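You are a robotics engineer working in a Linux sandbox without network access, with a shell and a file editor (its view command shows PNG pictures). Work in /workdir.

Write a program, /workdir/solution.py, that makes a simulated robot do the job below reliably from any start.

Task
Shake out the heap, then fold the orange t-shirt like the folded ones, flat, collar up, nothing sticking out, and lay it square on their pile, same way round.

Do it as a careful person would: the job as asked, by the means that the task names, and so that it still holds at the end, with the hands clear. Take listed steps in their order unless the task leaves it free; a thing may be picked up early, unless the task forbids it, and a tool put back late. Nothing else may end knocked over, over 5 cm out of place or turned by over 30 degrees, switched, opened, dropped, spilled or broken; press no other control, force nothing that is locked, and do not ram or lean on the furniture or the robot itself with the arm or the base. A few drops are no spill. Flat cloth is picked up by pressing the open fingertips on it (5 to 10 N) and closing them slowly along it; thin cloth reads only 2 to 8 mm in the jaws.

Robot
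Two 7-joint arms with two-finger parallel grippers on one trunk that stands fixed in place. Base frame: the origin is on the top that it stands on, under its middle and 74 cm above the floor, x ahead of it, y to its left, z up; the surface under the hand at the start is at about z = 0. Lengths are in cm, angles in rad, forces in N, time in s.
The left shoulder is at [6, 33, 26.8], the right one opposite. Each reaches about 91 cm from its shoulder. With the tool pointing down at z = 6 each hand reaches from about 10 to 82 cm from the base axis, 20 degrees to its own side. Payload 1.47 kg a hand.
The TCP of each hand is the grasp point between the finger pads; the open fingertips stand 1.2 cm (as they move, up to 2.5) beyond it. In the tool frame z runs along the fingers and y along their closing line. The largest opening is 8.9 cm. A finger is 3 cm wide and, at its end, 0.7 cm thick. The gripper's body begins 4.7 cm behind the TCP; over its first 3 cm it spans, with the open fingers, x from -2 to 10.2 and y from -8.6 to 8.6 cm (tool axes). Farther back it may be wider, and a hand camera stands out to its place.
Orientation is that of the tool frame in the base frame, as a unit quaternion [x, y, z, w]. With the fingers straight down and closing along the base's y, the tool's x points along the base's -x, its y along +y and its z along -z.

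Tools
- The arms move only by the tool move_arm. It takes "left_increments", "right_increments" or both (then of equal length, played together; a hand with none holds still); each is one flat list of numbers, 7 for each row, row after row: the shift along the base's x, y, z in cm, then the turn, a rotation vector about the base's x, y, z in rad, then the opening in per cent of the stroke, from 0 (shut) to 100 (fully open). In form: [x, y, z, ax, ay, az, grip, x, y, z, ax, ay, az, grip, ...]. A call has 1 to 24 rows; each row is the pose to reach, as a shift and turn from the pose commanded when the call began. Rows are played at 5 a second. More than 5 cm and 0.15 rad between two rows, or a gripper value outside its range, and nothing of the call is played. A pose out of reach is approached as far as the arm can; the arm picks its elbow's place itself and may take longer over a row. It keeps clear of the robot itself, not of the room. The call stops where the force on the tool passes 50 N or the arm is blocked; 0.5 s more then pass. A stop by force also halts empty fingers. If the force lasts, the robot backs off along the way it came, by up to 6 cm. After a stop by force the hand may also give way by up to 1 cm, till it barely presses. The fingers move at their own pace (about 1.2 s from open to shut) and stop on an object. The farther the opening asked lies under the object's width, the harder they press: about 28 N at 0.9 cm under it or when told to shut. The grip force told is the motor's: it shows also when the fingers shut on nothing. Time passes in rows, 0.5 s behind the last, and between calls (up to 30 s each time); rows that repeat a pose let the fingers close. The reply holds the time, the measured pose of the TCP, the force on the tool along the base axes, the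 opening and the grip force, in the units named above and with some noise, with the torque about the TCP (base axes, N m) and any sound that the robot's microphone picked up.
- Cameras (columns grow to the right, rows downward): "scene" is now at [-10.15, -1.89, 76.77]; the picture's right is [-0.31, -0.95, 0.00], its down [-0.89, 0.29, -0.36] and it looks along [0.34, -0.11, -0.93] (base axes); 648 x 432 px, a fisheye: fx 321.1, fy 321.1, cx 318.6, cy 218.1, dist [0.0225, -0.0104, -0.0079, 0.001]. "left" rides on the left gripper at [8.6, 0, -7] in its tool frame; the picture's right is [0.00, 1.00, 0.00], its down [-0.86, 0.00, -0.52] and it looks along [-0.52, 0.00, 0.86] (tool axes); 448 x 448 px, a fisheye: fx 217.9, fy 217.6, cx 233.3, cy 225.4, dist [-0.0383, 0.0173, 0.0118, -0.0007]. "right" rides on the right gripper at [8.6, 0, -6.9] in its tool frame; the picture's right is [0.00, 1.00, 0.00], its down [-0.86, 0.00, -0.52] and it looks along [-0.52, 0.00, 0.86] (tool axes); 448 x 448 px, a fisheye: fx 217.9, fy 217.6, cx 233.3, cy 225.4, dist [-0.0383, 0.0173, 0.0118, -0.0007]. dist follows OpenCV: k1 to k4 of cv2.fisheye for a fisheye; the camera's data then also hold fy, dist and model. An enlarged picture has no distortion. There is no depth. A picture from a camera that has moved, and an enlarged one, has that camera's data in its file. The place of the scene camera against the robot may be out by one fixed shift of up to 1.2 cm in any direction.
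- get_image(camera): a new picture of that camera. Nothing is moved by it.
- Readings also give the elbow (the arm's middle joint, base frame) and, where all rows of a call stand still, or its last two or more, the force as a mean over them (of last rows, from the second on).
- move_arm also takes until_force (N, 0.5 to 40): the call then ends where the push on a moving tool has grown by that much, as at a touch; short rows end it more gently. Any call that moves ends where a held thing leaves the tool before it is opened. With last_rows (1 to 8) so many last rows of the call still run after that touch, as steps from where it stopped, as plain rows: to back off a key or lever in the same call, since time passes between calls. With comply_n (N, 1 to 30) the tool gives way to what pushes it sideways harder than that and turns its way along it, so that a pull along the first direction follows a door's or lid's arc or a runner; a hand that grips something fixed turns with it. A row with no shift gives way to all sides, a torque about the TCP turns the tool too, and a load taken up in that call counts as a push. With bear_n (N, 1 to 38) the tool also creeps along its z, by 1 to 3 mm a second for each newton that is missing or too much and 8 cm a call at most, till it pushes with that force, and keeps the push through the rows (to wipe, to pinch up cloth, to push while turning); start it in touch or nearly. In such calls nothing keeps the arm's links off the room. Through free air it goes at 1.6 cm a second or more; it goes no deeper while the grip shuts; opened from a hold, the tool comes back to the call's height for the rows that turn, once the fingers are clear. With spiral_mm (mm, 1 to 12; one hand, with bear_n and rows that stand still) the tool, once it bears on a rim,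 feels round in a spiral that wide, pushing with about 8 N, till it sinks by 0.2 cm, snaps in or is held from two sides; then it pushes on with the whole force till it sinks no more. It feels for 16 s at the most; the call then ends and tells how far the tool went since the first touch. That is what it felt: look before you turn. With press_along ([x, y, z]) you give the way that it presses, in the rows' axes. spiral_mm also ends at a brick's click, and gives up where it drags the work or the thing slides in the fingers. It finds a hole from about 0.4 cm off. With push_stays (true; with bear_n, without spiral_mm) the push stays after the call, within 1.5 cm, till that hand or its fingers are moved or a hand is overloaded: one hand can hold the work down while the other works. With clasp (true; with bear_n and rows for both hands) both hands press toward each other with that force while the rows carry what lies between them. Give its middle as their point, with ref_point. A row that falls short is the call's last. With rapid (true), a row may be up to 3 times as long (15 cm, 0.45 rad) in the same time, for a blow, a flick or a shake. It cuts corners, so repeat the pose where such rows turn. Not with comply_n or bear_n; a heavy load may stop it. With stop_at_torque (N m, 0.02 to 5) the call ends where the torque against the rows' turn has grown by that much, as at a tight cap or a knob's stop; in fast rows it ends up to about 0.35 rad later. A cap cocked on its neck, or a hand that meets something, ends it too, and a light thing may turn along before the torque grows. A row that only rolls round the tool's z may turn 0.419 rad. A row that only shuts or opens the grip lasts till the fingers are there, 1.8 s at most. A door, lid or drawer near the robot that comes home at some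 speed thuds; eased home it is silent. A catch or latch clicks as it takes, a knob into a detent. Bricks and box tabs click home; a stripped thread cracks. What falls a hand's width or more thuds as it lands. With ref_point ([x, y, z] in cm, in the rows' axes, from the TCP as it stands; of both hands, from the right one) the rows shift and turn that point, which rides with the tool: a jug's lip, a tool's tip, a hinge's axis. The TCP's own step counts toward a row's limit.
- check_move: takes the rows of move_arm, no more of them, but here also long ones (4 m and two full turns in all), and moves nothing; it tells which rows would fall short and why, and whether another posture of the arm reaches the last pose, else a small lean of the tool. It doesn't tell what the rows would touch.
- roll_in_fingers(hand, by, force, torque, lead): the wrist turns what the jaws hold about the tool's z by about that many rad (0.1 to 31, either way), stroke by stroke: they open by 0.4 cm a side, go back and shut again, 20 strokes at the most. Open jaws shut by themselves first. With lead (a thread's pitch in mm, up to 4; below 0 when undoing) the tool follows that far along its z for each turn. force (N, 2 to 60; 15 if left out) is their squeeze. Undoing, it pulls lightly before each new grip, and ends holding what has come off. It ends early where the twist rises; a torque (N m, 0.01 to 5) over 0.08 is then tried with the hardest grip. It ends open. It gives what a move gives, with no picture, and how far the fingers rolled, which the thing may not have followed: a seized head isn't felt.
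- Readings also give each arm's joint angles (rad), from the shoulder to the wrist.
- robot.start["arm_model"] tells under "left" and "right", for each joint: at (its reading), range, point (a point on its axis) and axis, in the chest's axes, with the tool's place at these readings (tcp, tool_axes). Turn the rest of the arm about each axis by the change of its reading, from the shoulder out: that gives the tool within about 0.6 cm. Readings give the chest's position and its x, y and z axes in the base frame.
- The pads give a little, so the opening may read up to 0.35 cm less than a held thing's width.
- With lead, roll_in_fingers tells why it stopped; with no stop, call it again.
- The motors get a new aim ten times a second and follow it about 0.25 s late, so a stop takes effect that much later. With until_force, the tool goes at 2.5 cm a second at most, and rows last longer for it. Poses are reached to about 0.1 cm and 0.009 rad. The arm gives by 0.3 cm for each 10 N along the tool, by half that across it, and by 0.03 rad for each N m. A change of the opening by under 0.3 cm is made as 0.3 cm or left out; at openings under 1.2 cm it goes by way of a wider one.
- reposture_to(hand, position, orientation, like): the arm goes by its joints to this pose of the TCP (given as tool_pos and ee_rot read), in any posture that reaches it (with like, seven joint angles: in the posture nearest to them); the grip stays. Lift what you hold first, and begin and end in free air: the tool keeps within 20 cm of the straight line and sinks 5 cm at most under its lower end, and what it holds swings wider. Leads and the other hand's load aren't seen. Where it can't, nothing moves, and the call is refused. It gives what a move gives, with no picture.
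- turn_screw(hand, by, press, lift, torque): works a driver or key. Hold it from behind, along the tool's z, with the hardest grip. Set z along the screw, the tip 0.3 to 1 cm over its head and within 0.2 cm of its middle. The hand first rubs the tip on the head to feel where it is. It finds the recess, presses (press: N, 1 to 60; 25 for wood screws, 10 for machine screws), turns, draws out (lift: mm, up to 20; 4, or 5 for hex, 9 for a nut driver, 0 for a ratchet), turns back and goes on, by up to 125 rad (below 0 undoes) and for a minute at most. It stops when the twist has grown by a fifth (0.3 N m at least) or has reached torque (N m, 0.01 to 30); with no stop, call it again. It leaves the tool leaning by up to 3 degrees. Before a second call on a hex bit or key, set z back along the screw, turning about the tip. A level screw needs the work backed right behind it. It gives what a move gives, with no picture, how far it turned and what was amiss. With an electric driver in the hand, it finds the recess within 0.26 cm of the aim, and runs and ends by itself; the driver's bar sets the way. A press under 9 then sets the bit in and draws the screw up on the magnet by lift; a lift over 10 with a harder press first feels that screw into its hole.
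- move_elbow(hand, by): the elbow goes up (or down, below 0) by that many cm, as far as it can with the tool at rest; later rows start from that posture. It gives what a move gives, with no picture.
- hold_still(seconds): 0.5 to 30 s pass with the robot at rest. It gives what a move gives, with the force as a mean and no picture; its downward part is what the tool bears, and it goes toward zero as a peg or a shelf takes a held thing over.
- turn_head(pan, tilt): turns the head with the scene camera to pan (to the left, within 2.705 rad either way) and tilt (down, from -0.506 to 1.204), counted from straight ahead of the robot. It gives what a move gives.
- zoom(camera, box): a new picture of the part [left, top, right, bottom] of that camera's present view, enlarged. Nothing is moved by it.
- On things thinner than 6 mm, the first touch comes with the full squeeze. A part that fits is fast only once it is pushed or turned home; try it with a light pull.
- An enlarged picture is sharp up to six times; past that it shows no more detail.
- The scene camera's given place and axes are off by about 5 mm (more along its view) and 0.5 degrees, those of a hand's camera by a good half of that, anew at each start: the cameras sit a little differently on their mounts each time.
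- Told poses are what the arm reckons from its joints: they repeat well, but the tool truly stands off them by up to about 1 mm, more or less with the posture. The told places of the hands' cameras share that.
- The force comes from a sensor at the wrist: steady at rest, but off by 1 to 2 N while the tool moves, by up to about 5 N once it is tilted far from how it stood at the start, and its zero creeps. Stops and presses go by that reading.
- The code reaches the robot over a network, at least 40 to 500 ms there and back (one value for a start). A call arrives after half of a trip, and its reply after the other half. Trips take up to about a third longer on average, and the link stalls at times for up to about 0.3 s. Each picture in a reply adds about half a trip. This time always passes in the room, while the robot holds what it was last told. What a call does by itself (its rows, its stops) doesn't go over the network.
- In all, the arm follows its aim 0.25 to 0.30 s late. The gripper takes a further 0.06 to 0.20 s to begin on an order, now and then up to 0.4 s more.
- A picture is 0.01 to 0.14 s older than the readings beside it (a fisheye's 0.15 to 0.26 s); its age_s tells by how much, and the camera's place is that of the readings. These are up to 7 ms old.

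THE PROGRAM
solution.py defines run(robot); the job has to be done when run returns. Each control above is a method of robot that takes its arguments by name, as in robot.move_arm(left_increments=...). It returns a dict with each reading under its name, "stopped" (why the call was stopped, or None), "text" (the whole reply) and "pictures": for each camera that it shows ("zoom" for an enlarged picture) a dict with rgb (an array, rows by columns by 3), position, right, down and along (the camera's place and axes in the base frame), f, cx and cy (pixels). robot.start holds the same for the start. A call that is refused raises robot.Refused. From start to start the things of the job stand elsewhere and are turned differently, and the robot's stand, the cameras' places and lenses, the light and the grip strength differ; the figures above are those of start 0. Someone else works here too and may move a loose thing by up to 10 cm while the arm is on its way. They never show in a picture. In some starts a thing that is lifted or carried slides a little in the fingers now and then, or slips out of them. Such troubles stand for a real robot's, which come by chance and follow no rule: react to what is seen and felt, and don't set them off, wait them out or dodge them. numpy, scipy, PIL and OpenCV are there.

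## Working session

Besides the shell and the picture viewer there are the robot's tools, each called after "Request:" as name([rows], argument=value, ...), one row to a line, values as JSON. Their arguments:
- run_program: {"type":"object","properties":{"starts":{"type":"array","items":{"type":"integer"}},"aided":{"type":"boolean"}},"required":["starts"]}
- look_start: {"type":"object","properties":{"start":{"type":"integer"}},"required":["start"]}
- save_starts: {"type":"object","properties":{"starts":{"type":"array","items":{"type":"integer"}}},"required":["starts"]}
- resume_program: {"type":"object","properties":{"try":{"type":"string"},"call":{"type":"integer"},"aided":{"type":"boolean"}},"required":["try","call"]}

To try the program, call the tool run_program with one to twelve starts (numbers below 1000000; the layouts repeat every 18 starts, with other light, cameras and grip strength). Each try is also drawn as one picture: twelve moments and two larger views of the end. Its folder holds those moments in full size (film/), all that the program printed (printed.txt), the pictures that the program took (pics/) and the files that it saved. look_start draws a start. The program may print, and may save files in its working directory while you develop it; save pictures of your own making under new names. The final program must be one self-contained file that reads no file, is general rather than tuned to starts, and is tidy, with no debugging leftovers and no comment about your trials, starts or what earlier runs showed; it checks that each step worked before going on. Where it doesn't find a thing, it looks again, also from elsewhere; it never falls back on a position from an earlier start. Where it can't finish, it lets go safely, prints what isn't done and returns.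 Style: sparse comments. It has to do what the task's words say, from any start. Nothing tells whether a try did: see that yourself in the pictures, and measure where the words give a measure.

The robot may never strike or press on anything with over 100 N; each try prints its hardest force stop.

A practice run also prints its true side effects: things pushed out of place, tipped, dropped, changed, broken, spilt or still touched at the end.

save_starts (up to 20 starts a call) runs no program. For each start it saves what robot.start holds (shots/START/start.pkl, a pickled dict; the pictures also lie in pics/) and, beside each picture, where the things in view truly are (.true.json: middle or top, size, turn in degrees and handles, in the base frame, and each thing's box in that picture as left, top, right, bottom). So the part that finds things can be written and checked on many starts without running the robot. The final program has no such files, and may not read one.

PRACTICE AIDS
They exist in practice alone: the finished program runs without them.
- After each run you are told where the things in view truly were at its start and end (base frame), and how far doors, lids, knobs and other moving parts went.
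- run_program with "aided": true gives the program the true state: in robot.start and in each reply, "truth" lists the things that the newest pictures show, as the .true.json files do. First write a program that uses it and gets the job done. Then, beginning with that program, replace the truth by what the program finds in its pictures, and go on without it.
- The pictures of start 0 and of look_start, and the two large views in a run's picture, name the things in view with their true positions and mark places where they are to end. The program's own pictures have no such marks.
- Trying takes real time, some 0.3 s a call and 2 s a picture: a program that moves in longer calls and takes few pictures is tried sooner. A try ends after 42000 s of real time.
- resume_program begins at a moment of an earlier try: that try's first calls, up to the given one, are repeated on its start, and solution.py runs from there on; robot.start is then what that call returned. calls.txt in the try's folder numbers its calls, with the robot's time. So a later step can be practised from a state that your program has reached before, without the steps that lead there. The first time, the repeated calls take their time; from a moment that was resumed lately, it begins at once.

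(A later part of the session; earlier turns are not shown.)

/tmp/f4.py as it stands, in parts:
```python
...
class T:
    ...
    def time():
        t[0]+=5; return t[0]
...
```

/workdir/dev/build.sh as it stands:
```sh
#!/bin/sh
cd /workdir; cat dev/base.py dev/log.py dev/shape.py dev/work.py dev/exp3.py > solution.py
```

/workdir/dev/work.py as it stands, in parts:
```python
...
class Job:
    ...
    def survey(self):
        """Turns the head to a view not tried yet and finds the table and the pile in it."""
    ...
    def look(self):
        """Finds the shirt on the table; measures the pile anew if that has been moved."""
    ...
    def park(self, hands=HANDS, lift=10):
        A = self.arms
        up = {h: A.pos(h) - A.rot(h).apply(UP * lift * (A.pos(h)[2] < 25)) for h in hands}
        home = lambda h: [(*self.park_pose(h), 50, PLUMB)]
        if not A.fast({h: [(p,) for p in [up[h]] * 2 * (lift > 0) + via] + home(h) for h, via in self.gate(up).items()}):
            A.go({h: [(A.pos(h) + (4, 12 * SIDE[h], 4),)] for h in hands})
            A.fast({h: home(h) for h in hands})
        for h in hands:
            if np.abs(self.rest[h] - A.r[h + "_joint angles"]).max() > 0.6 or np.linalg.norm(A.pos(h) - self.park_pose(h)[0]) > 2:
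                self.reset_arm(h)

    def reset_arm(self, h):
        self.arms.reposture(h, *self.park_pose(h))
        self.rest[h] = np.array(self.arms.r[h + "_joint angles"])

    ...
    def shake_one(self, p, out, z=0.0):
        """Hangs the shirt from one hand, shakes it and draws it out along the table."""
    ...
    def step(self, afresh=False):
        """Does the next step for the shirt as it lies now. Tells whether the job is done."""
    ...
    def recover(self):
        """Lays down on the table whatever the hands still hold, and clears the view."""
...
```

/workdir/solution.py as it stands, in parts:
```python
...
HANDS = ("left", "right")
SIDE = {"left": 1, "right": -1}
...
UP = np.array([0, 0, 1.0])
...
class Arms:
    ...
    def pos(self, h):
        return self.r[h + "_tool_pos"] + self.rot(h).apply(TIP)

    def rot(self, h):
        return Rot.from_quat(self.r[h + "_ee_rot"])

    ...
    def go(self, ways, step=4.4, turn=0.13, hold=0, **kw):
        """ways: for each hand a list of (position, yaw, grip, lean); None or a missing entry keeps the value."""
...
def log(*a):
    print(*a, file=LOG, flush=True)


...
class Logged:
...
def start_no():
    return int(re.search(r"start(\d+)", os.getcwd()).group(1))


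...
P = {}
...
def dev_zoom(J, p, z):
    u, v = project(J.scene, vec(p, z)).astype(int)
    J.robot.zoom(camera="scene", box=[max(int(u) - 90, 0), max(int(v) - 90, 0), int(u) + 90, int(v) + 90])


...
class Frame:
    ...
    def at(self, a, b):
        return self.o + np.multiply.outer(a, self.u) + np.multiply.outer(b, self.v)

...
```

Request:
run_program(starts=[0,2,3,5,7,8,9,11,12,13,15,18])

```text
start 0: the program ran to its end; ended at 244 s after 93 calls; force stops 0; side effects: none; picture: runs/017_start0/film.png
truly, at the start (base frame, cm): orange t-shirt middle [31.7, -3.8, 0.2], its own corners (two of the hem, then the upper outer ends) [[57.4, 14.8, 0.2], [57.9, -21.7, 0.3], [19.4, -31.5, 0.3], [18.6, 23.4, 0.3]], the middle of its top edge [9.3, -4.2, 0.2], 100% lying open; folded orange t-shirt middle [45.2, 37.6, 3.1], turned 78.0 degrees; folded orange t-shirt middle [44.5, 39.0, 1.0], turned 75.0 degrees
truly, at the end (base frame, cm): orange t-shirt middle [31.7, -3.8, 0.2], its own corners (two of the hem, then the upper outer ends) [[57.4, 14.8, 0.2], [57.9, -21.7, 0.3], [19.4, -31.5, 0.3], [18.6, 23.4, 0.3]], the middle of its top edge [9.3, -4.2, 0.2], 100% lying open; folded orange t-shirt middle [45.2, 37.6, 3.1], turned 78.0 degrees; folded orange t-shirt middle [44.5, 39.0, 1.0], turned 75.0 degrees

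start 2: the program ran to its end; ended at 229 s after 89 calls; force stops 0; side effects: none; picture: runs/017_start2/film.png
truly, at the start (base frame, cm): orange t-shirt middle [37.4, -2.9, 0.2], its own corners (two of the hem, then the upper outer ends) [[64.1, 14.2, 0.2], [62.5, -22.2, 0.2], [23.5, -29.7, 0.3], [25.9, 25.1, 0.3]], the middle of its top edge [15.0, -1.9, 0.2], 100% lying open; folded orange t-shirt middle [43.9, 39.9, 3.1], turned 76.0 degrees; folded orange t-shirt middle [43.1, 41.2, 1.0], turned 74.0 degrees
truly, at the end (base frame, cm): orange t-shirt middle [37.4, -2.9, 0.2], its own corners (two of the hem, then the upper outer ends) [[64.1, 14.2, 0.2], [62.5, -22.2, 0.2], [23.5, -29.7, 0.3], [25.9, 25.1, 0.3]], the middle of its top edge [15.0, -1.9, 0.2], 100% lying open; folded orange t-shirt middle [43.9, 39.9, 3.1], turned 76.0 degrees; folded orange t-shirt middle [43.1, 41.2, 1.0], turned 74.0 degrees

start 3: the program ran to its end; ended at 248 s after 97 calls; force stops 0; side effects: none; picture: runs/017_start3/film.png
truly, at the start (base frame, cm): orange t-shirt middle [37.1, -2.2, 0.2], its own corners (two of the hem, then the upper outer ends) [[63.2, 15.8, 0.2], [62.9, -20.7, 0.3], [24.2, -29.5, 0.3], [24.7, 25.4, 0.3]], the middle of its top edge [14.7, -2.0, 0.2], 100% lying open; folded orange t-shirt middle [46.5, 38.9, 3.1], turned 80.0 degrees; folded orange t-shirt middle [45.7, 40.5, 1.0], turned 77.0 degrees
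truly, at the end (base frame, cm): orange t-shirt middle [37.1, -2.2, 0.2], its own corners (two of the hem, then the upper outer ends) [[63.2, 15.8, 0.2], [62.9, -20.7, 0.3], [24.2, -29.5, 0.3], [24.7, 25.4, 0.3]], the middle of its top edge [14.7, -2.0, 0.2], 100% lying open; folded orange t-shirt middle [46.5, 38.9, 3.1], turned 80.0 degrees; folded orange t-shirt middle [45.7, 40.5, 1.0], turned 77.0 degrees

start 5: the program ran to its end; ended at 240 s after 99 calls; force stops 0; side effects: none; picture: runs/017_start5/film.png
truly, at the start (base frame, cm): orange t-shirt middle [35.3, -2.4, 0.2], its own corners (two of the hem, then the upper outer ends) [[61.1, 16.0, 0.2], [61.4, -20.5, 0.3], [22.8, -29.9, 0.3], [22.4, 24.9, 0.3]], the middle of its top edge [12.9, -2.6, 0.2], 100% lying open; folded orange t-shirt middle [47.3, 39.7, 3.1], turned 93.0 degrees; folded orange t-shirt middle [46.2, 40.2, 1.0], turned 91.0 degrees
truly, at the end (base frame, cm): orange t-shirt middle [35.3, -2.4, 0.2], its own corners (two of the hem, then the upper outer ends) [[61.1, 16.0, 0.2], [61.4, -20.5, 0.3], [22.8, -29.9, 0.3], [22.4, 24.9, 0.3]], the middle of its top edge [12.9, -2.6, 0.2], 100% lying open; folded orange t-shirt middle [47.3, 39.7, 3.1], turned 93.0 degrees; folded orange t-shirt middle [46.2, 40.2, 1.0], turned 91.0 degrees

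start 7: the program ran to its end; ended at 272 s after 108 calls; force stops 0; side effects: none; picture: runs/017_start7/film.png
truly, at the start (base frame, cm): orange t-shirt middle [36.7, -4.5, 0.2], its own corners (two of the hem, then the upper outer ends) [[60.9, 16.1, 0.2], [64.2, -20.3, 0.3], [26.6, -33.0, 0.3], [21.5, 21.7, 0.3]], the middle of its top edge [14.4, -6.6, 0.2], 100% lying open; folded orange t-shirt middle [45.3, 38.7, 3.1], turned 100.0 degrees; folded orange t-shirt middle [44.0, 38.6, 1.0], turned 97.0 degrees
truly, at the end (base frame, cm): orange t-shirt middle [36.7, -4.5, 0.2], its own corners (two of the hem, then the upper outer ends) [[60.9, 16.1, 0.2], [64.2, -20.3, 0.3], [26.6, -33.0, 0.3], [21.5, 21.7, 0.3]], the middle of its top edge [14.4, -6.6, 0.2], 100% lying open; folded orange t-shirt middle [45.3, 38.7, 3.1], turned 100.0 degrees; folded orange t-shirt middle [44.0, 38.6, 1.0], turned 97.0 degrees

start 8: the program ran to its end; ended at 270 s after 108 calls; force stops 0; side effects: none; picture: runs/017_start8/film.png
truly, at the start (base frame, cm): orange t-shirt middle [32.5, -5.9, 0.2], its own corners (two of the hem, then the upper outer ends) [[59.8, 10.3, 0.2], [57.0, -26.1, 0.3], [17.8, -32.4, 0.3], [21.9, 22.4, 0.3]], the middle of its top edge [10.2, -4.3, 0.2], 100% lying open; folded orange t-shirt middle [42.0, 38.6, 3.1], turned 90.0 degrees; folded orange t-shirt middle [41.1, 39.5, 1.0], turned 87.0 degrees
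truly, at the end (base frame, cm): orange t-shirt middle [32.5, -5.9, 0.2], its own corners (two of the hem, then the upper outer ends) [[59.8, 10.3, 0.2], [57.0, -26.1, 0.3], [17.8, -32.4, 0.3], [21.9, 22.4, 0.3]], the middle of its top edge [10.2, -4.3, 0.2], 100% lying open; folded orange t-shirt middle [42.0, 38.6, 3.1], turned 90.0 degrees; folded orange t-shirt middle [41.1, 39.5, 1.0], turned 87.0 degrees

start 9: the program ran to its end; ended at 280 s after 118 calls; force stops 0; side effects: none; picture: runs/017_start9/film.png
truly, at the start (base frame, cm): orange t-shirt middle [36.0, -4.8, 0.2], its own corners (two of the hem, then the upper outer ends) [[63.0, 11.9, 0.2], [60.9, -24.5, 0.3], [21.7, -31.4, 0.3], [24.9, 23.4, 0.3]], the middle of its top edge [13.6, -3.5, 0.2], 100% lying open; folded orange t-shirt middle [46.0, 38.7, 3.1], turned 73.0 degrees; folded orange t-shirt middle [45.3, 39.8, 1.0], turned 71.0 degrees
truly, at the end (base frame, cm): orange t-shirt middle [36.0, -4.8, 0.2], its own corners (two of the hem, then the upper outer ends) [[63.0, 11.9, 0.2], [60.9, -24.5, 0.3], [21.7, -31.4, 0.3], [24.9, 23.4, 0.3]], the middle of its top edge [13.6, -3.5, 0.2], 100% lying open; folded orange t-shirt middle [46.0, 38.7, 3.1], turned 73.0 degrees; folded orange t-shirt middle [45.3, 39.8, 1.0], turned 71.0 degrees

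start 11: the program ran to its end; ended at 282 s after 108 calls; force stops 0; side effects: none; picture: runs/017_start11/film.png
truly, at the start (base frame, cm): orange t-shirt middle [37.5, -4.9, 0.2], its own corners (two of the hem, then the upper outer ends) [[63.7, 13.1, 0.2], [63.3, -23.4, 0.3], [24.5, -32.2, 0.3], [25.1, 22.7, 0.3]], the middle of its top edge [15.1, -4.7, 0.2], 100% lying open; folded orange t-shirt middle [47.6, 37.0, 3.1], turned 89.0 degrees; folded orange t-shirt middle [46.7, 37.9, 1.0], turned 87.0 degrees
truly, at the end (base frame, cm): orange t-shirt middle [37.5, -4.9, 0.2], its own corners (two of the hem, then the upper outer ends) [[63.7, 13.1, 0.2], [63.3, -23.4, 0.3], [24.5, -32.2, 0.3], [25.1, 22.7, 0.3]], the middle of its top edge [15.1, -4.7, 0.2], 100% lying open; folded orange t-shirt middle [47.6, 37.0, 3.1], turned 89.0 degrees; folded orange t-shirt middle [46.7, 37.9, 1.0], turned 87.0 degrees

start 12: the program ran to its end; ended at 264 s after 99 calls; force stops 0; side effects: none; picture: runs/017_start12/film.png
truly, at the start (base frame, cm): orange t-shirt middle [36.5, -2.5, 0.2], its own corners (two of the hem, then the upper outer ends) [[61.8, 16.6, 0.2], [63.1, -19.9, 0.3], [24.8, -30.4, 0.3], [22.9, 24.4, 0.3]], the middle of its top edge [14.1, -3.3, 0.2], 100% lying open; folded orange t-shirt middle [46.7, 37.0, 3.1], turned 89.0 degrees; folded orange t-shirt middle [45.7, 37.9, 1.0], turned 87.0 degrees
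truly, at the end (base frame, cm): orange t-shirt middle [36.5, -2.5, 0.2], its own corners (two of the hem, then the upper outer ends) [[61.8, 16.6, 0.2], [63.1, -19.9, 0.3], [24.8, -30.4, 0.3], [22.9, 24.4, 0.3]], the middle of its top edge [14.1, -3.3, 0.2], 100% lying open; folded orange t-shirt middle [46.7, 37.0, 3.1], turned 89.0 degrees; folded orange t-shirt middle [45.7, 37.9, 1.0], turned 87.0 degrees

start 13: the program ran to its end; ended at 237 s after 99 calls; force stops 0; side effects: none; picture: runs/017_start13/film.png
truly, at the start (base frame, cm): orange t-shirt middle [35.8, -4.7, 0.2], its own corners (two of the hem, then the upper outer ends) [[62.8, 12.0, 0.2], [60.6, -24.5, 0.3], [21.4, -31.3, 0.3], [24.8, 23.5, 0.3]], the middle of its top edge [13.4, -3.3, 0.2], 100% lying open; folded orange t-shirt middle [46.6, 39.8, 3.1], turned 83.0 degrees; folded orange t-shirt middle [45.8, 41.3, 1.0], turned 80.0 degrees
truly, at the end (base frame, cm): orange t-shirt middle [35.8, -4.7, 0.2], its own corners (two of the hem, then the upper outer ends) [[62.8, 12.0, 0.2], [60.6, -24.5, 0.3], [21.4, -31.3, 0.3], [24.8, 23.5, 0.3]], the middle of its top edge [13.4, -3.3, 0.2], 100% lying open; folded orange t-shirt middle [46.6, 39.8, 3.1], turned 83.0 degrees; folded orange t-shirt middle [45.8, 41.3, 1.0], turned 80.0 degrees

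start 15: the program ran to its end; ended at 250 s after 109 calls; force stops 0; side effects: none; picture: runs/017_start15/film.png
truly, at the start (base frame, cm): orange t-shirt middle [35.4, -2.7, 0.2], its own corners (two of the hem, then the upper outer ends) [[61.3, 15.6, 0.2], [61.5, -20.8, 0.3], [22.8, -30.2, 0.3], [22.6, 24.7, 0.3]], the middle of its top edge [13.0, -2.8, 0.2], 100% lying open; folded orange t-shirt middle [47.0, 37.6, 3.1], turned 98.0 degrees; folded orange t-shirt middle [45.6, 37.6, 1.0], turned 95.0 degrees
truly, at the end (base frame, cm): orange t-shirt middle [35.4, -2.7, 0.2], its own corners (two of the hem, then the upper outer ends) [[61.3, 15.6, 0.2], [61.5, -20.8, 0.3], [22.8, -30.2, 0.3], [22.6, 24.7, 0.3]], the middle of its top edge [13.0, -2.8, 0.2], 100% lying open; folded orange t-shirt middle [47.0, 37.6, 3.1], turned 98.0 degrees; folded orange t-shirt middle [45.6, 37.6, 1.0], turned 95.0 degrees

start 18: the program ran to its end; ended at 232 s after 86 calls; force stops 0; side effects: none; picture: runs/017_start18/film.png
truly, at the start (base frame, cm): orange t-shirt middle [31.7, -3.8, 0.2], its own corners (two of the hem, then the upper outer ends) [[57.4, 14.8, 0.2], [57.9, -21.7, 0.3], [19.4, -31.5, 0.3], [18.6, 23.4, 0.3]], the middle of its top edge [9.3, -4.2, 0.2], 100% lying open; folded orange t-shirt middle [45.2, 37.6, 3.1], turned 78.0 degrees; folded orange t-shirt middle [44.5, 39.0, 1.0], turned 75.0 degrees
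truly, at the end (base frame, cm): orange t-shirt middle [31.7, -3.8, 0.2], its own corners (two of the hem, then the upper outer ends) [[57.4, 14.8, 0.2], [57.9, -21.7, 0.3], [19.4, -31.5, 0.3], [18.6, 23.4, 0.3]], the middle of its top edge [9.3, -4.2, 0.2], 100% lying open; folded orange t-shirt middle [45.2, 37.6, 3.1], turned 78.0 degrees; folded orange t-shirt middle [44.5, 39.0, 1.0], turned 75.0 degrees
```

```bash
cd /workdir; grep -h ^RES runs/017_*/log.txt | cut -c1-140 | sort | awk '{print}' | head -120
```

```text
RES ok half far=56.5 o=[ 9.2 -1.1] turn=0.04 sleeve=25.2
RES ok half far=56.5 o=[10.   1.7] turn=-0.02 sleeve=25.2
RES ok half far=56.5 o=[6.1 2. ] turn=0.05 sleeve=25.2
RES ok half far=56.5 o=[6.5 1.6] turn=-0.01 sleeve=21.5
RES ok half far=56.5 o=[7.4 2.5] turn=0.07 sleeve=23.5
RES ok half far=56.5 o=[7.7 1.6] turn=-0.01 sleeve=25.2
RES ok half far=61.7 o=[ 8.6 -0.2] turn=0.07 sleeve=21.5
RES ok half far=61.7 o=[ 9.  -2.4] turn=-0.05 sleeve=21.5
RES ok half far=61.7 o=[10.2 -0.4] turn=0.02 sleeve=25.2
RES ok half far=61.7 o=[11.1  2.4] turn=0.04 sleeve=25.2
RES ok half far=61.7 o=[9.4 0.5] turn=-0.07 sleeve=21.5
RES ok half far=62 o=[ 9.1 -0.3] turn=-0.14 sleeve=21.5
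RES ok half far=62 o=[10.1  1.6] turn=-0.19 sleeve=23.5
RES ok half far=62 o=[10.6  3.9] turn=-0.08 sleeve=21.5
RES ok half far=62 o=[10.8  1.9] turn=-0.08 sleeve=23.5
RES ok half far=62 o=[10.9  4. ] turn=-0.17 sleeve=23.5
RES ok half far=62 o=[11.9  0.1] turn=-0.18 sleeve=21.5
RES ok half far=62 o=[8.4 3.1] turn=-0.07 sleeve=21.5
RES ok half far=62 o=[8.9 3.7] turn=-0.14 sleeve=25.2
RES ok half far=66 o=[11.2  4.7] turn=-0.15 sleeve=25.2
RES ok half far=66 o=[11.2  5. ] turn=-0.25 sleeve=21.5
RES ok half far=66 o=[11.5  1.5] turn=-0.20 sleeve=21.5
RES ok half far=66 o=[11.8  4.9] turn=-0.20 sleeve=25.2
RES ok half far=66 o=[11.9  4.1] turn=-0.20 sleeve=21.5
RES ok half far=66 o=[12.1  1.9] turn=-0.22 sleeve=23.5
RES ok half far=66 o=[12.5  0.3] turn=-0.29 sleeve=23.5
RES ok half far=66 o=[12.7  4.2] turn=-0.28 sleeve=21.5
RES ok half far=66 o=[13.   3.1] turn=-0.26 sleeve=25.2
RES ok half far=66 o=[13.7  2.9] turn=-0.15 sleeve=21.5
RES ok half far=66 o=[14.8  1.5] turn=-0.28 sleeve=21.5
RES ok half far=66 o=[15.3  1.9] turn=-0.28 sleeve=23.5
RES ok half far=66 o=[15.3  4.1] turn=-0.22 sleeve=25.2
RES ok half far=66 o=[15.5  4.2] turn=-0.25 sleeve=25.2
RES ok half far=66 o=[15.7  4. ] turn=-0.26 sleeve=23.5
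RES ok half far=66 o=[15.8  0.3] turn=-0.23 sleeve=25.2
RES ok half far=66 o=[15.8  3.7] turn=-0.21 sleeve=21.5
RES ok half far=67 o=[12.4  1.8] turn=-0.27 sleeve=21.5
RES ok half far=67 o=[12.4  5.2] turn=-0.39 sleeve=25.2
RES ok half far=67 o=[13.   5.3] turn=-0.39 sleeve=21.5
RES ok half far=67 o=[13.3  2.4] turn=-0.32 sleeve=25.2
RES ok half far=67 o=[13.4  5.6] turn=-0.33 sleeve=21.5
RES ok half far=67 o=[13.6  4.6] turn=-0.30 sleeve=25.2
RES ok half far=67 o=[14.3  3.8] turn=-0.34 sleeve=21.5
RES ok half far=67 o=[15.   2.9] turn=-0.29 sleeve=21.5
RES ok half far=67 o=[15.4  2.2] turn=-0.32 sleeve=25.2
RES ok half far=67 o=[16.2  4.2] turn=-0.37 sleeve=25.2
RES ok half far=67 o=[16.6  6.3] turn=-0.41 sleeve=23.5
RES ok half far=67 o=[16.8  2.3] turn=-0.36 sleeve=23.5
RES ok half far=67 o=[16.9  1.7] turn=-0.29 sleeve=21.5
RES ok half far=67 o=[17.1  2.6] turn=-0.33 sleeve=25.2
RES ok half far=67 o=[17.1  3.2] turn=-0.30 sleeve=21.5
RES ok lay hem far=56.5 o=[10.   1.7] turn=-0.02 sleeve=25.2
RES ok lay hem far=56.5 o=[7.7 1.6] turn=-0.01 sleeve=25.2
RES ok lay hem far=62 o=[ 9.1 -0.3] turn=-0.14 sleeve=21.5
RES ok lay hem far=62 o=[10.1  1.6] turn=-0.19 sleeve=23.5
RES ok lay hem far=66 o=[11.9  4.1] turn=-0.20 sleeve=21.5
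RES ok lay hem far=66 o=[15.3  1.9] turn=-0.28 sleeve=23.5
RES ok lay hem far=66 o=[15.5  4.2] turn=-0.25 sleeve=25.2
RES ok lay hem far=66 o=[15.8  0.3] turn=-0.23 sleeve=25.2
RES ok lay hem far=66 o=[15.8  3.7] turn=-0.21 sleeve=21.5
RES ok lay hem far=67 o=[12.4  1.8] turn=-0.27 sleeve=21.5
RES ok lay hem far=67 o=[15.4  2.2] turn=-0.32 sleeve=25.2
RES ok lay hem far=67 o=[16.8  2.3] turn=-0.36 sleeve=23.5
RES ok lay shoulders far=56.5 o=[6.1 2. ] turn=0.05 sleeve=25.2
RES ok lay shoulders far=56.5 o=[6.5 1.6] turn=-0.01 sleeve=21.5
RES ok lay shoulders far=61.7 o=[9.4 0.5] turn=-0.07 sleeve=21.5
RES ok lay shoulders far=62 o=[11.9  0.1] turn=-0.18 sleeve=21.5
RES ok lay shoulders far=62 o=[8.4 3.1] turn=-0.07 sleeve=21.5
RES ok lay shoulders far=66 o=[11.2  5. ] turn=-0.25 sleeve=21.5
RES ok lay shoulders far=66 o=[11.5  1.5] turn=-0.20 sleeve=21.5
RES ok lay shoulders far=66 o=[11.8  4.9] turn=-0.20 sleeve=25.2
RES ok lay shoulders far=66 o=[15.3  4.1] turn=-0.22 sleeve=25.2
RES ok lay shoulders far=66 o=[15.7  4. ] turn=-0.26 sleeve=23.5
RES ok lay shoulders far=67 o=[13.   5.3] turn=-0.39 sleeve=21.5
RES ok lay shoulders far=67 o=[13.3  2.4] turn=-0.32 sleeve=25.2
RES ok lay shoulders far=67 o=[13.4  5.6] turn=-0.33 sleeve=21.5
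RES ok lay shoulders far=67 o=[16.2  4.2] turn=-0.37 sleeve=25.2
RES ok lay shoulders far=67 o=[16.9  1.7] turn=-0.29 sleeve=21.5
RES ok lay shoulders far=67 o=[17.1  2.6] turn=-0.33 sleeve=25.2
RES ok side s=-1 far=56.5 o=[ 9.2 -1.1] turn=0.04 sleeve=25.2
RES ok side s=-1 far=56.5 o=[10.   1.7] turn=-0.02 sleeve=25.2
RES ok side s=-1 far=56.5 o=[6.1 2. ] turn=0.05 sleeve=25.2
RES ok side s=-1 far=56.5 o=[6.5 1.6] turn=-0.01 sleeve=21.5
RES ok side s=-1 far=56.5 o=[7.4 2.5] turn=0.07 sleeve=23.5
RES ok side s=-1 far=56.5 o=[7.7 1.6] turn=-0.01 sleeve=25.2
RES ok side s=-1 far=61.7 o=[ 8.6 -0.2] turn=0.07 sleeve=21.5
RES ok side s=-1 far=61.7 o=[ 9.  -2.4] turn=-0.05 sleeve=21.5
RES ok side s=-1 far=61.7 o=[10.2 -0.4] turn=0.02 sleeve=25.2
RES ok side s=-1 far=61.7 o=[11.1  2.4] turn=0.04 sleeve=25.2
RES ok side s=-1 far=61.7 o=[9.4 0.5] turn=-0.07 sleeve=21.5
RES ok side s=-1 far=62 o=[ 9.1 -0.3] turn=-0.14 sleeve=21.5
RES ok side s=-1 far=62 o=[10.1  1.6] turn=-0.19 sleeve=23.5
RES ok side s=-1 far=62 o=[10.6  3.9] turn=-0.08 sleeve=21.5
RES ok side s=-1 far=62 o=[10.8  1.9] turn=-0.08 sleeve=23.5
RES ok side s=-1 far=62 o=[10.9  4. ] turn=-0.17 sleeve=23.5
RES ok side s=-1 far=62 o=[11.9  0.1] turn=-0.18 sleeve=21.5
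RES ok side s=-1 far=62 o=[8.4 3.1] turn=-0.07 sleeve=21.5
RES ok side s=-1 far=62 o=[8.9 3.7] turn=-0.14 sleeve=25.2
RES ok side s=-1 far=66 o=[11.2  4.7] turn=-0.15 sleeve=25.2
RES ok side s=-1 far=66 o=[11.2  5. ] turn=-0.25 sleeve=21.5
RES ok side s=-1 far=66 o=[11.5  1.5] turn=-0.20 sleeve=21.5
RES ok side s=-1 far=66 o=[11.8  4.9] turn=-0.20 sleeve=25.2
RES ok side s=-1 far=66 o=[11.9  4.1] turn=-0.20 sleeve=21.5
RES ok side s=-1 far=66 o=[12.1  1.9] turn=-0.22 sleeve=23.5
RES ok side s=-1 far=66 o=[12.5  0.3] turn=-0.29 sleeve=23.5
RES ok side s=-1 far=66 o=[12.7  4.2] turn=-0.28 sleeve=21.5
RES ok side s=-1 far=66 o=[13.   3.1] turn=-0.26 sleeve=25.2
RES ok side s=-1 far=66 o=[13.7  2.9] turn=-0.15 sleeve=21.5
RES ok side s=-1 far=66 o=[14.8  1.5] turn=-0.28 sleeve=21.5
RES ok side s=-1 far=66 o=[15.3  1.9] turn=-0.28 sleeve=23.5
RES ok side s=-1 far=66 o=[15.3  4.1] turn=-0.22 sleeve=25.2
RES ok side s=-1 far=66 o=[15.5  4.2] turn=-0.25 sleeve=25.2
RES ok side s=-1 far=66 o=[15.7  4. ] turn=-0.26 sleeve=23.5
RES ok side s=-1 far=66 o=[15.8  0.3] turn=-0.23 sleeve=25.2
RES ok side s=-1 far=66 o=[15.8  3.7] turn=-0.21 sleeve=21.5
RES ok side s=-1 far=67 o=[12.4  1.8] turn=-0.27 sleeve=21.5
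RES ok side s=-1 far=67 o=[12.4  5.2] turn=-0.39 sleeve=25.2
RES ok side s=-1 far=67 o=[13.   5.3] turn=-0.39 sleeve=21.5
RES ok side s=-1 far=67 o=[13.3  2.4] turn=-0.32 sleeve=25.2
RES ok side s=-1 far=67 o=[13.4  5.6] turn=-0.33 sleeve=21.5
```

```bash
cd /workdir; grep -h ^RES runs/017_*/log.txt | grep -v "RES ok"; echo; grep -hc "RES ok" runs/017_*/log.txt | tr '\n' ' '; echo; grep -h "^#" runs/017_*/log.txt | grep -v "j3=[-0-9.]* *$" | sed -e 's/.*j3=[-0-9.]* //' | sed -e 's/[0-9.-]\+/N/g' | sort | uniq -c | sort -rn | head -20
```

```text
16 17 17 16 18 14 15 15 16 17 18 20 
     22 left hand out of reach, approached as far as the arm can: row N (row N: the arm is stretched; short by N cm and N rad) 
```

```bash
cd /workdir; grep -h "out of reach" runs/017_*/log.txt | cut -c1-330 | head -30; grep -c "reset_arm" runs/017_*/log.txt
```

```text
#38 park:move_arm t=96.5 (+1.7, real 9/361) | l [65.8, 6.8, 18.2] F[1, 0, 0] o4.41 g0 j3=0.3 | r [59.8, -22.1, 20.2] F[0, 0, -1] o4.47 g0 j3=0.5 left hand out of reach, approached as far as the arm can: row 1 (row 1: the arm is stretched; short by 2.1 cm and 0.0 rad) 
#39 park:move_arm t=97.9 (+1.4, real 5/365) | l [67.2, 11.9, 19.8] F[0, 0, 0] o4.41 g0 j3=0.2 | r [61.8, -28.2, 22.2] F[0, 0, 0] o4.47 g0 j3=0.5 left hand out of reach, approached as far as the arm can: row 2 (row 2: the arm is stretched; short by 1.2 cm and 0.0 rad) 
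#89 park:move_arm t=233.4 (+1.8, real 8/868) | l [66.7, 4.8, 13.6] F[0, 0, 0] o4.47 g0 j3=0.4 | r [57.3, -26.0, 20.3] F[0, 0, -1] o4.47 g0 j3=0.5 left hand out of reach, approached as far as the arm can: row 1 (row 1: the arm is stretched; short by 6.3 cm and 0.0 rad) 
#90 park:move_arm t=234.6 (+1.2, real 6/875) | l [67.2, 6.9, 14.3] F[0, 0, 0] o4.47 g0 j3=0.4 | r [58.4, -29.0, 21.2] F[0, 0, 0] o4.47 g0 j3=0.5 left hand out of reach, approached as far as the arm can: row 1 (row 1: the arm is stretched; short by 1.1 cm and 0.0 rad) 
#51 park:move_arm t=121.8 (+1.1, real 6/456) | l [66.7, 4.6, 13.2] F[0, 0, 0] o4.46 g0 j3=0.4 | r [57.4, -25.9, 20.3] F[0, 0, -1] o4.39 g0 j3=0.5 left hand out of reach, approached as far as the arm can: row 1 (row 1: the arm is stretched; short by 6.8 cm and 0.0 rad) 
#52 park:move_arm t=122.6 (+0.8, real 3/459) | l [67.2, 6.5, 13.7] F[0, 0, -1] o4.46 g0 j3=0.4 | r [58.5, -28.8, 21.3] F[0, 0, -1] o4.39 g0 j3=0.5 left hand out of reach, approached as far as the arm can: row 1 (row 1: the arm is stretched; short by 1.1 cm and 0.0 rad) 
#26 park:move_arm t=69.7 (+1.6, real 8/267) | l [65.8, 6.9, 18.3] F[0, 0, 0] o4.49 g0 j3=0.3 | r [59.8, -22.0, 20.3] F[0, 0, -1] o4.44 g0 j3=0.4 left hand out of reach, approached as far as the arm can: row 1 (row 1: the arm is stretched; short by 2.1 cm and 0.0 rad) 
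#27 park:move_arm t=70.9 (+1.2, real 5/272) | l [67.0, 10.9, 19.6] F[0, 0, 0] o4.49 g0 j3=0.2 | r [61.8, -28.0, 22.3] F[0, 0, 0] o4.44 g0 j3=0.4 left hand out of reach, approached as far as the arm can: row 2 (row 2: the arm is stretched; short by 2.2 cm and 0.0 rad) 
#9 park:move_arm t=25.2 (+1.3, real 4/99) | l [66.6, 4.5, 13.1] F[0, 0, 0] o4.45 g0 j3=0.4 | r [57.4, -25.8, 20.2] F[0, 0, 0] o4.49 g0 j3=0.5 left hand out of reach, approached as far as the arm can: row 1 (row 1: the arm is stretched; short by 6.8 cm and 0.0 rad) 
#10 park:move_arm t=26.1 (+0.9, real 3/103) | l [67.2, 6.6, 13.8] F[0, 0, 1] o4.45 g0 j3=0.4 | r [58.5, -28.8, 21.2] F[0, 0, 0] o4.49 g0 j3=0.5 left hand out of reach, approached as far as the arm can: row 1 (row 1: the arm is stretched; short by 1.1 cm and 0.0 rad) 
#35 park:move_arm t=90.3 (+2.1, real 8/343) | l [66.7, 4.7, 13.6] F[0, 0, 1] o4.45 g0 j3=0.4 | r [57.4, -25.9, 20.2] F[0, 0, 0] o4.49 g0 j3=0.5 left hand out of reach, approached as far as the arm can: row 1 (row 1: the arm is stretched; short by 6.3 cm and 0.0 rad) 
#36 park:move_arm t=91.2 (+0.9, real 4/347) | l [67.2, 6.8, 14.2] F[-1, 0, 0] o4.45 g0 j3=0.4 | r [58.4, -28.9, 21.2] F[0, 0, 0] o4.49 g0 j3=0.5 left hand out of reach, approached as far as the arm can: row 1 (row 1: the arm is stretched; short by 1.1 cm and 0.0 rad) 
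#78 park:move_arm t=201.1 (+1.7, real 5/758) | l [65.8, 6.9, 18.0] F[1, -1, 0] o4.49 g0 j3=0.3 | r [59.7, -22.1, 20.3] F[0, 0, 0] o4.49 g0 j3=0.5 left hand out of reach, approached as far as the arm can: row 1 (row 1: the arm is stretched; short by 2.4 cm and 0.0 rad) 
#79 park:move_arm t=202.2 (+1.1, real 4/762) | l [67.1, 12.0, 19.5] F[0, 0, 1] o4.49 g0 j3=0.2 | r [61.7, -28.1, 22.3] F[0, 0, 0] o4.49 g0 j3=0.4 left hand out of reach, approached as far as the arm can: row 2 (row 2: the arm is stretched; short by 1.2 cm and 0.0 rad) 
#9 park:move_arm t=23.9 (+1.5, real 6/92) | l [66.6, 4.6, 13.3] F[0, 0, 0] o4.41 g0 j3=0.4 | r [57.4, -25.8, 20.2] F[0, 0, 0] o4.47 g0 j3=0.5 left hand out of reach, approached as far as the arm can: row 1 (row 1: the arm is stretched; short by 6.6 cm and 0.0 rad) 
#10 park:move_arm t=25.7 (+1.8, real 6/99) | l [67.4, 7.6, 14.3] F[0, 0, 0] o4.41 g0 j3=0.4 | r [59.4, -31.8, 22.3] F[0, 0, 0] o4.47 g0 j3=0.4 left hand out of reach, approached as far as the arm can: row 2 (row 2: the arm is stretched; short by 3.4 cm and 0.0 rad) 
#9 park:move_arm t=23.7 (+1.3, real 4/87) | l [65.8, 6.8, 18.6] F[0, 0, 0] o4.45 g0 j3=0.3 | r [59.7, -22.0, 20.3] F[0, 0, -1] o4.48 g0 j3=0.4 left hand out of reach, approached as far as the arm can: row 1 (row 1: the arm is stretched; short by 1.7 cm and 0.0 rad) 
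#10 park:move_arm t=24.9 (+1.2, real 5/91) | l [66.9, 10.9, 19.8] F[0, 0, 0] o4.45 g0 j3=0.1 | r [61.7, -28.0, 22.3] F[-1, 0, 0] o4.48 g0 j3=0.4 left hand out of reach, approached as far as the arm can: row 2 (row 2: the arm is stretched; short by 2.2 cm and 0.0 rad) 
#40 park:move_arm t=100.9 (+1.5, real 7/369) | l [65.7, 6.8, 18.7] F[0, 0, 0] o4.45 g0 j3=0.3 | r [59.8, -22.0, 20.3] F[0, 0, 0] o4.45 g0 j3=0.6 left hand out of reach, approached as far as the arm can: row 1 (row 1: the arm is stretched; short by 1.7 cm and 0.0 rad) 
#41 park:move_arm t=102.3 (+1.4, real 6/375) | l [67.5, 12.8, 20.5] F[0, 0, 0] o4.45 g0 j3=0.3 | r [62.8, -31.0, 23.3] F[0, 0, 0] o4.45 g0 j3=0.5 left hand out of reach, approached as far as the arm can: row 3 (row 3: the arm is stretched; short by 3.3 cm and 0.0 rad) 
#89 park:move_arm t=223.4 (+1.7, real 6/823) | l [66.7, 4.7, 13.5] F[0, 0, 0] o4.45 g0 j3=0.4 | r [57.4, -26.0, 20.2] F[0, 0, 0] o4.45 g0 j3=0.5 left hand out of reach, approached as far as the arm can: row 1 (row 1: the arm is stretched; short by 6.4 cm and 0.0 rad) 
#90 park:move_arm t=224.5 (+1.1, real 4/827) | l [67.5, 7.8, 14.4] F[0, 0, 0] o4.45 g0 j3=0.4 | r [59.4, -31.9, 22.2] F[0, 0, 0] o4.45 g0 j3=0.4 left hand out of reach, approached as far as the arm can: row 2 (row 2: the arm is stretched; short by 3.3 cm and 0.0 rad) 
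runs/017_start0/log.txt:0
runs/017_start11/log.txt:0
runs/017_start12/log.txt:0
runs/017_start13/log.txt:0
runs/017_start15/log.txt:0
runs/017_start18/log.txt:0
runs/017_start2/log.txt:0
runs/017_start3/log.txt:0
runs/017_start5/log.txt:0
runs/017_start7/log.txt:0
runs/017_start8/log.txt:0
runs/017_start9/log.txt:0
```

```bash
cd /workdir; python3 - <<'E'
s=open('dev/work.py').read()
s=s.replace("""        up = {h: A.pos(h) - A.rot(h).apply(UP * lift * (A.pos(h)[2] < 25)) for h in hands}
        home =""","""        up = {h: np.minimum(A.pos(h) - A.rot(h).apply(UP * lift * (A.pos(h)[2] < 25)), (57, 99, 99)) for h in hands}
        home =""")
s=s.replace("A.go({h: [(A.pos(h) + (4, 12 * SIDE[h], 4),)] for h in hands})","A.go({h: [(np.minimum(A.pos(h) + (4, 12 * SIDE[h], 4), (57, 99, 99)),)] for h in hands})")
open('dev/work.py','w').write(s)
s=open('dev/exp3.py').read()
s='''

VARIANTS = {}


def run(robot):
    P.update(VARIANTS.get(start_no(), {}))
    log("P", P)
    J = Job(Logged(robot))
    t0, misses = time.time(), 0
    try:
        for h in HANDS:
            J.reset_arm(h)
        J.survey()
        for n in range(P.get("steps", 40)):
            try:
                if misses:
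                    J.recover()
                if misses >= 6:
                    break
                if time.time() - t0 > P.get("limit", 11000) and not J.laid:
                    J.look()
                    log("TIME")
                    break
                if J.step(afresh=misses >= 3):
                    log("DONE", n, round(time.time() - t0))
                    dev_zoom(J, J.pile.o, 4)
                    log("end", J.robot.truth)
                    if not P.pop("again", 0):
                        return
                    J.frame, J.folded = None, ()
                    J.shake_one(J.pile.at(0, 4.4), J.pile.v, J.height + 1.5)
                misses = 0
            except (Retry, robot.Refused) as e:
                log("RETRY", e)
                misses += 1
        log("left", J.robot.truth)
    except Exception:
        import traceback
        log(traceback.format_exc())
'''
open('dev/exp3.py','w').write(s)
E
cat dev/build.sh; sh dev/build.sh; python3 -c "import ast;ast.parse(open('solution.py').read())"; sed -n 1,60p dev/fake.py; cat dev/replay.py
```

```text
#!/bin/sh
cd /workdir; cat dev/base.py dev/log.py dev/shape.py dev/work.py dev/exp3.py > solution.py
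"""Dry run: a stand-in robot that checks row limits and reach, with still pictures."""
import sys, pickle, json, os, importlib.util, numpy as np
from scipy.spatial.transform import Rotation as Rot
K=int(sys.argv[1]); k=K%18; os.makedirs(f'/tmp/dry_start{K}',exist_ok=True)
s=pickle.load(open(f'/workdir/shots/{k}/start.pkl','rb')); s['truth']=json.load(open(f'/workdir/shots/{k}/pics/000_scene.true.json'))['things']
os.chdir(f'/tmp/dry_start{K}')
spec=importlib.util.spec_from_file_location('sol','/workdir/solution.py'); S=importlib.util.module_from_spec(spec); spec.loader.exec_module(S)
t=s['truth'][0]; c=np.array(t['own_corners'])[:,:2]; FAR=float(sys.argv[2]) if len(sys.argv)>2 else max(c[:2,0].max()+2,58)
SH=S.paint(S.Frame(c[:2].mean(0),S.angle(S.perp(c[0]-c[1]))).at(*S.SHIRT.T)) if t['lies_open']>.9 else np.linalg.norm(S.GRID-t['centre'][:2],axis=-1)<10
class Fake:
    class Refused(Exception): pass
    def __init__(f):
        f.start=s; f.s={a:b for a,b in s.items() if a!='pictures'}; f.s['text']=''
        f.ch={h:S.Chain(s['arm_model'][h],np.array(s['chest position'])) for h in S.HANDS}
    def out(f,**k): return {**f.s,'pictures':{},**k}
    def turn_head(f,**k): return f.out()
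    def hold_still(f,**k): return f.out()
    def render(f,pos,right,down,along,fl,n):
        v,u=np.mgrid[:n[0],:n[1]]; u=(u-n[1]/2)/fl; v=(v-n[0]/2)/fl; r=np.hypot(u,v)+1e-9; fish=fl<400; q=np.sin(r)/r if fish else 1+0*r; d=(np.cos(r) if fish else 1+0*r)[...,None]*along+(u*q)[...,None]*right+(v*q)[...,None]*down
        hit=lambda z:(pos+d*((z-pos[2])/np.minimum(d[...,2],-1e-3))[...,None])[...,:2]
        img=np.zeros((*n,3),np.uint8); img[:]=(120,70,40); p=hit(0)
        img[(p[...,0]<FAR)&(np.abs(p[...,1]-2)<63)]=(170,140,100)
        img[S.sample(SH,p)]=(170,85,55)
        t=s['truth'][1]; F=S.Frame(t['centre'][:2],np.radians(t['yaw']-90))
        for z in (1,2,3.1): img[(np.abs(F.of(hit(z)))<[10.75,12.2]).all(-1)]=(170,85,55)
        img[np.linalg.norm(F.of(hit(4.1))-[0,6],axis=-1)<2.6]=(220,215,200)
        return dict(model='fisheye' if fish else None,dist=[0]*4,rgb=img,position=list(pos),right=list(right),down=list(down),along=list(along),f=fl,cx=n[1]/2,cy=n[0]/2)
    def scene(f,fl,n): return f.render(np.array([-9,0,77.4]),np.array([0,-1.,0]),np.array([-.89,0,-.4555]),np.array([.4555,0,-.89]),fl,n)
    def get_image(f,camera):
        if camera=='scene': return f.out(pictures={camera:f.scene(321,(432,648))})
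        R=Rot.from_quat(f.s[camera+'_ee_rot'])
        return f.out(pictures={camera:f.render(f.s[camera+'_tool_pos']+R.apply([8.6,0,-7]),R.apply([0,1,0]),R.apply([-.857,0,-.516]),R.apply([-.516,0,.857]),218,(448,448))})
    def zoom(f,camera,box): return f.out(pictures={'zoom':f.scene(430,(648,648))})
    def put(f,h,p,r,q):
        q,e=f.ch[h].solve(np.array(p),r,q)
        f.s[h+'_tool_pos']=list(p); f.s[h+'_ee_rot']=list(r.as_quat()); f.s[h+'_joint angles']=list(q); return e
    def reposture_to(f,hand,position,orientation,like):
        f.put(hand,position,Rot.from_quat(orientation),like); return f.out()
    def move_arm(f,rapid=False,**k):
        t=''
        for h in S.HANDS:
            if h+'_increments' not in k: continue
            rows=np.array(k[h+'_increments']).reshape(-1,7); assert len(rows)<=24; rows=rows[:2] if 'until_force' in k else rows
            p0,r0=np.array(f.s[h+'_tool_pos']),Rot.from_quat(f.s[h+'_ee_rot']); pp,pr=np.zeros(3),Rot.identity()
            for i,w in enumerate(rows):
                r=Rot.from_rotvec(w[3:6]); m=3 if rapid else 1
                assert np.linalg.norm(w[:3]-pp)<=5*m and (r*pr.inv()).magnitude()<=0.15*m and 0<=w[6]<=100,(h,i,w)
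                pp,pr=w[:3],r
                e=f.put(h,p0+w[:3],r*r0,f.s[h+'_joint angles'])
                if e>0.5: t=f'REACH {h} row {i} err {e:.1f} q {np.round(f.s[h+"_joint angles"],1)}'
            f.s[h+'_opening']=max(0.3,round(w[6]*0.0888,2))
        f.s['clock']+=0.2*len(rows)+0.6
        return f.out(text=t)
S.run(Fake())
"""Rebuilds a Job at each look of a recorded try."""
import sys,json,glob,cv2,re,ast,os,numpy as np
os.makedirs('/tmp/rep_start0',exist_ok=True); os.chdir('/tmp/rep_start0')
sys.path.insert(0,'/workdir'); import solution as S
S.dev_look=lambda *a:None
LINES=[]
S.log=lambda *a:LINES.append(' '.join(map(str,a)))
def load(f):
    p=json.load(open(f[:-4]+'.json')); p['rgb']=cv2.imread(f)[...,::-1].copy(); return p
def looks(rnd,s):
    d=glob.glob(f'/workdir/runs/{rnd:03d}_*start{s}')[0]
    files=[f for f in sorted(glob.glob(d+'/pics/*.png')) if '/000_' not in f]; k=0; seq=[]
    for l in open(d+'/log.txt'):
        if l[0]=='#' and re.search(r':(get_image|zoom) ',l): seq.append(('pic',files[k])); k+=1
        elif l[0]=='#': seq.append(('move',None))
        elif l.startswith('look '): seq.append(('look',l))
    pics=[f for t,f in seq if t=='pic']
    import pickle
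    st=pickle.load(open(f'/workdir/shots/{s%18}/start.pkl','rb'))
    q=[]; hp=pics[2:4]
    class R:
        start=st
        def zoom(self,**k): return {'pictures':{'zoom':load(q.pop(0))}}
        def get_image(self,camera): return {'pictures':{camera:load(hp.pop(0))}}
    J=S.Job(R()); J.scene=load(pics[0]); J.set_table(); q.append(pics[1])
    J.from_above=lambda pts:[J.hand_picture('left') for p in pts]
    assert J.find_pile(),'no pile'; n=0
    J.find_pile=lambda:LINES.append('PILE MOVED') and False
    J.hp,J.seq=hp,seq
    for i,(t,l) in enumerate(seq):
        if t=='look':
            n+=1; q[:]=[seq[i-1][1]]; J.look(); q[:]=[seq[i+1][1] if i+1<len(seq) and seq[i+1][0]=='pic' and 'zoom' in seq[i+1][1] else seq[i-1][1]]*3
            J.pic={**load(seq[i-1][1])}; J.pic['position']=np.array(J.pic['position'])+S.vec(J.shift,0); J.i=i
            m=re.search(r'\{.*\}',l)
            yield n,J,ast.literal_eval(m[0]) if m else None
```

```bash
cd /workdir; sed -i 's/^VARIANTS = {}/VARIANTS = {1: dict(steps=3), 2: dict(steps=4)}/' dev/exp3.py; sh dev/build.sh; timeout 250 python3 dev/fake.py 2 > /dev/null; tail -5 /tmp/dry_start2/log.txt | cut -c1-200; timeout 250 python3 dev/fake.py 1; tail -3 /tmp/dry_start1/log.txt | cut -c1-200; grep -c Traceback /tmp/dry_start[12]/log.txt; cp dev/work.py dev/work_r18.py; cp dev/shape.py dev/shape_r18.py
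```

```text
#43 pinch:move_arm t=44.2 (+1.4, real 0/8) | l [31.2, 22.2, 2.7] F[0, 0, 0] o0.3 g0 j3=0.0 | r [59.5, 13.9, 2.9] F[0, 0, 0] o0.3 g0 j3=0.0  
#44 move:move_arm t=47.6 (+3.4, real 0/8) | l [30.4, 0.8, 4.0] F[0, 0, 0] o0.3 g0 j3=0.0 | r [59.2, 6.5, 4.2] F[0, 0, 0] o0.3 g0 j3=0.0  
#45 let_go:move_arm t=49.4 (+1.8, real 0/8) | l [30.2, -3.7, 7.0] F[0, 0, 0] o4.44 g0 j3=0.0 | r [59.1, 2.0, 7.2] F[0, 0, 0] o4.44 g0 j3=0.0  
#46 park:move_arm t=51.4 (+2.0, real 0/8) | l [29.0, 46.0, 30.5] F[0, 0, 0] o4.44 g0 j3=0.0 | r [29.0, -46.0, 30.5] F[0, 0, 0] o4.44 g0 j3=0.0  
left [{'name': 'orange t-shirt', 'centre': [37.4, -2.9, 0.2], 'corners': [[62.5, -22.2, 0.2], [64.1, 14.2, 0.2], [25.9, 25.1, 0.3], [23.5, -29.7, 0.3]], 'top_z': 0.7, 'own_corners': [[64.1, 14.2, 0.2]
#45 let_go:move_arm t=49.8 (+1.6, real 0/6) | l [29.0, 46.0, 30.5] F[0, 0, 0] o4.44 g0 j3=0.0 | r [37.8, -45.0, 7.5] F[0, 0, 0] o4.44 g0 j3=0.0  
#46 park:move_arm t=51.4 (+1.6, real 0/6) | l [29.0, 46.0, 30.5] F[0, 0, 0] o4.44 g0 j3=0.0 | r [29.0, -46.0, 30.5] F[0, 0, 0] o4.44 g0 j3=0.0  
left [{'name': 'orange t-shirt', 'centre': [35.2, -22.9, 3.5], 'corners': [[31.2, -31.4, 1.0], [45.5, -30.0, 1.3], [38.8, -13.3, 1.0], [26.5, -16.0, 0.6]], 'top_z': 12.8, 'own_corners': [[43.3, -23.4,
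/tmp/dry_start1/log.txt:0
/tmp/dry_start2/log.txt:0
```

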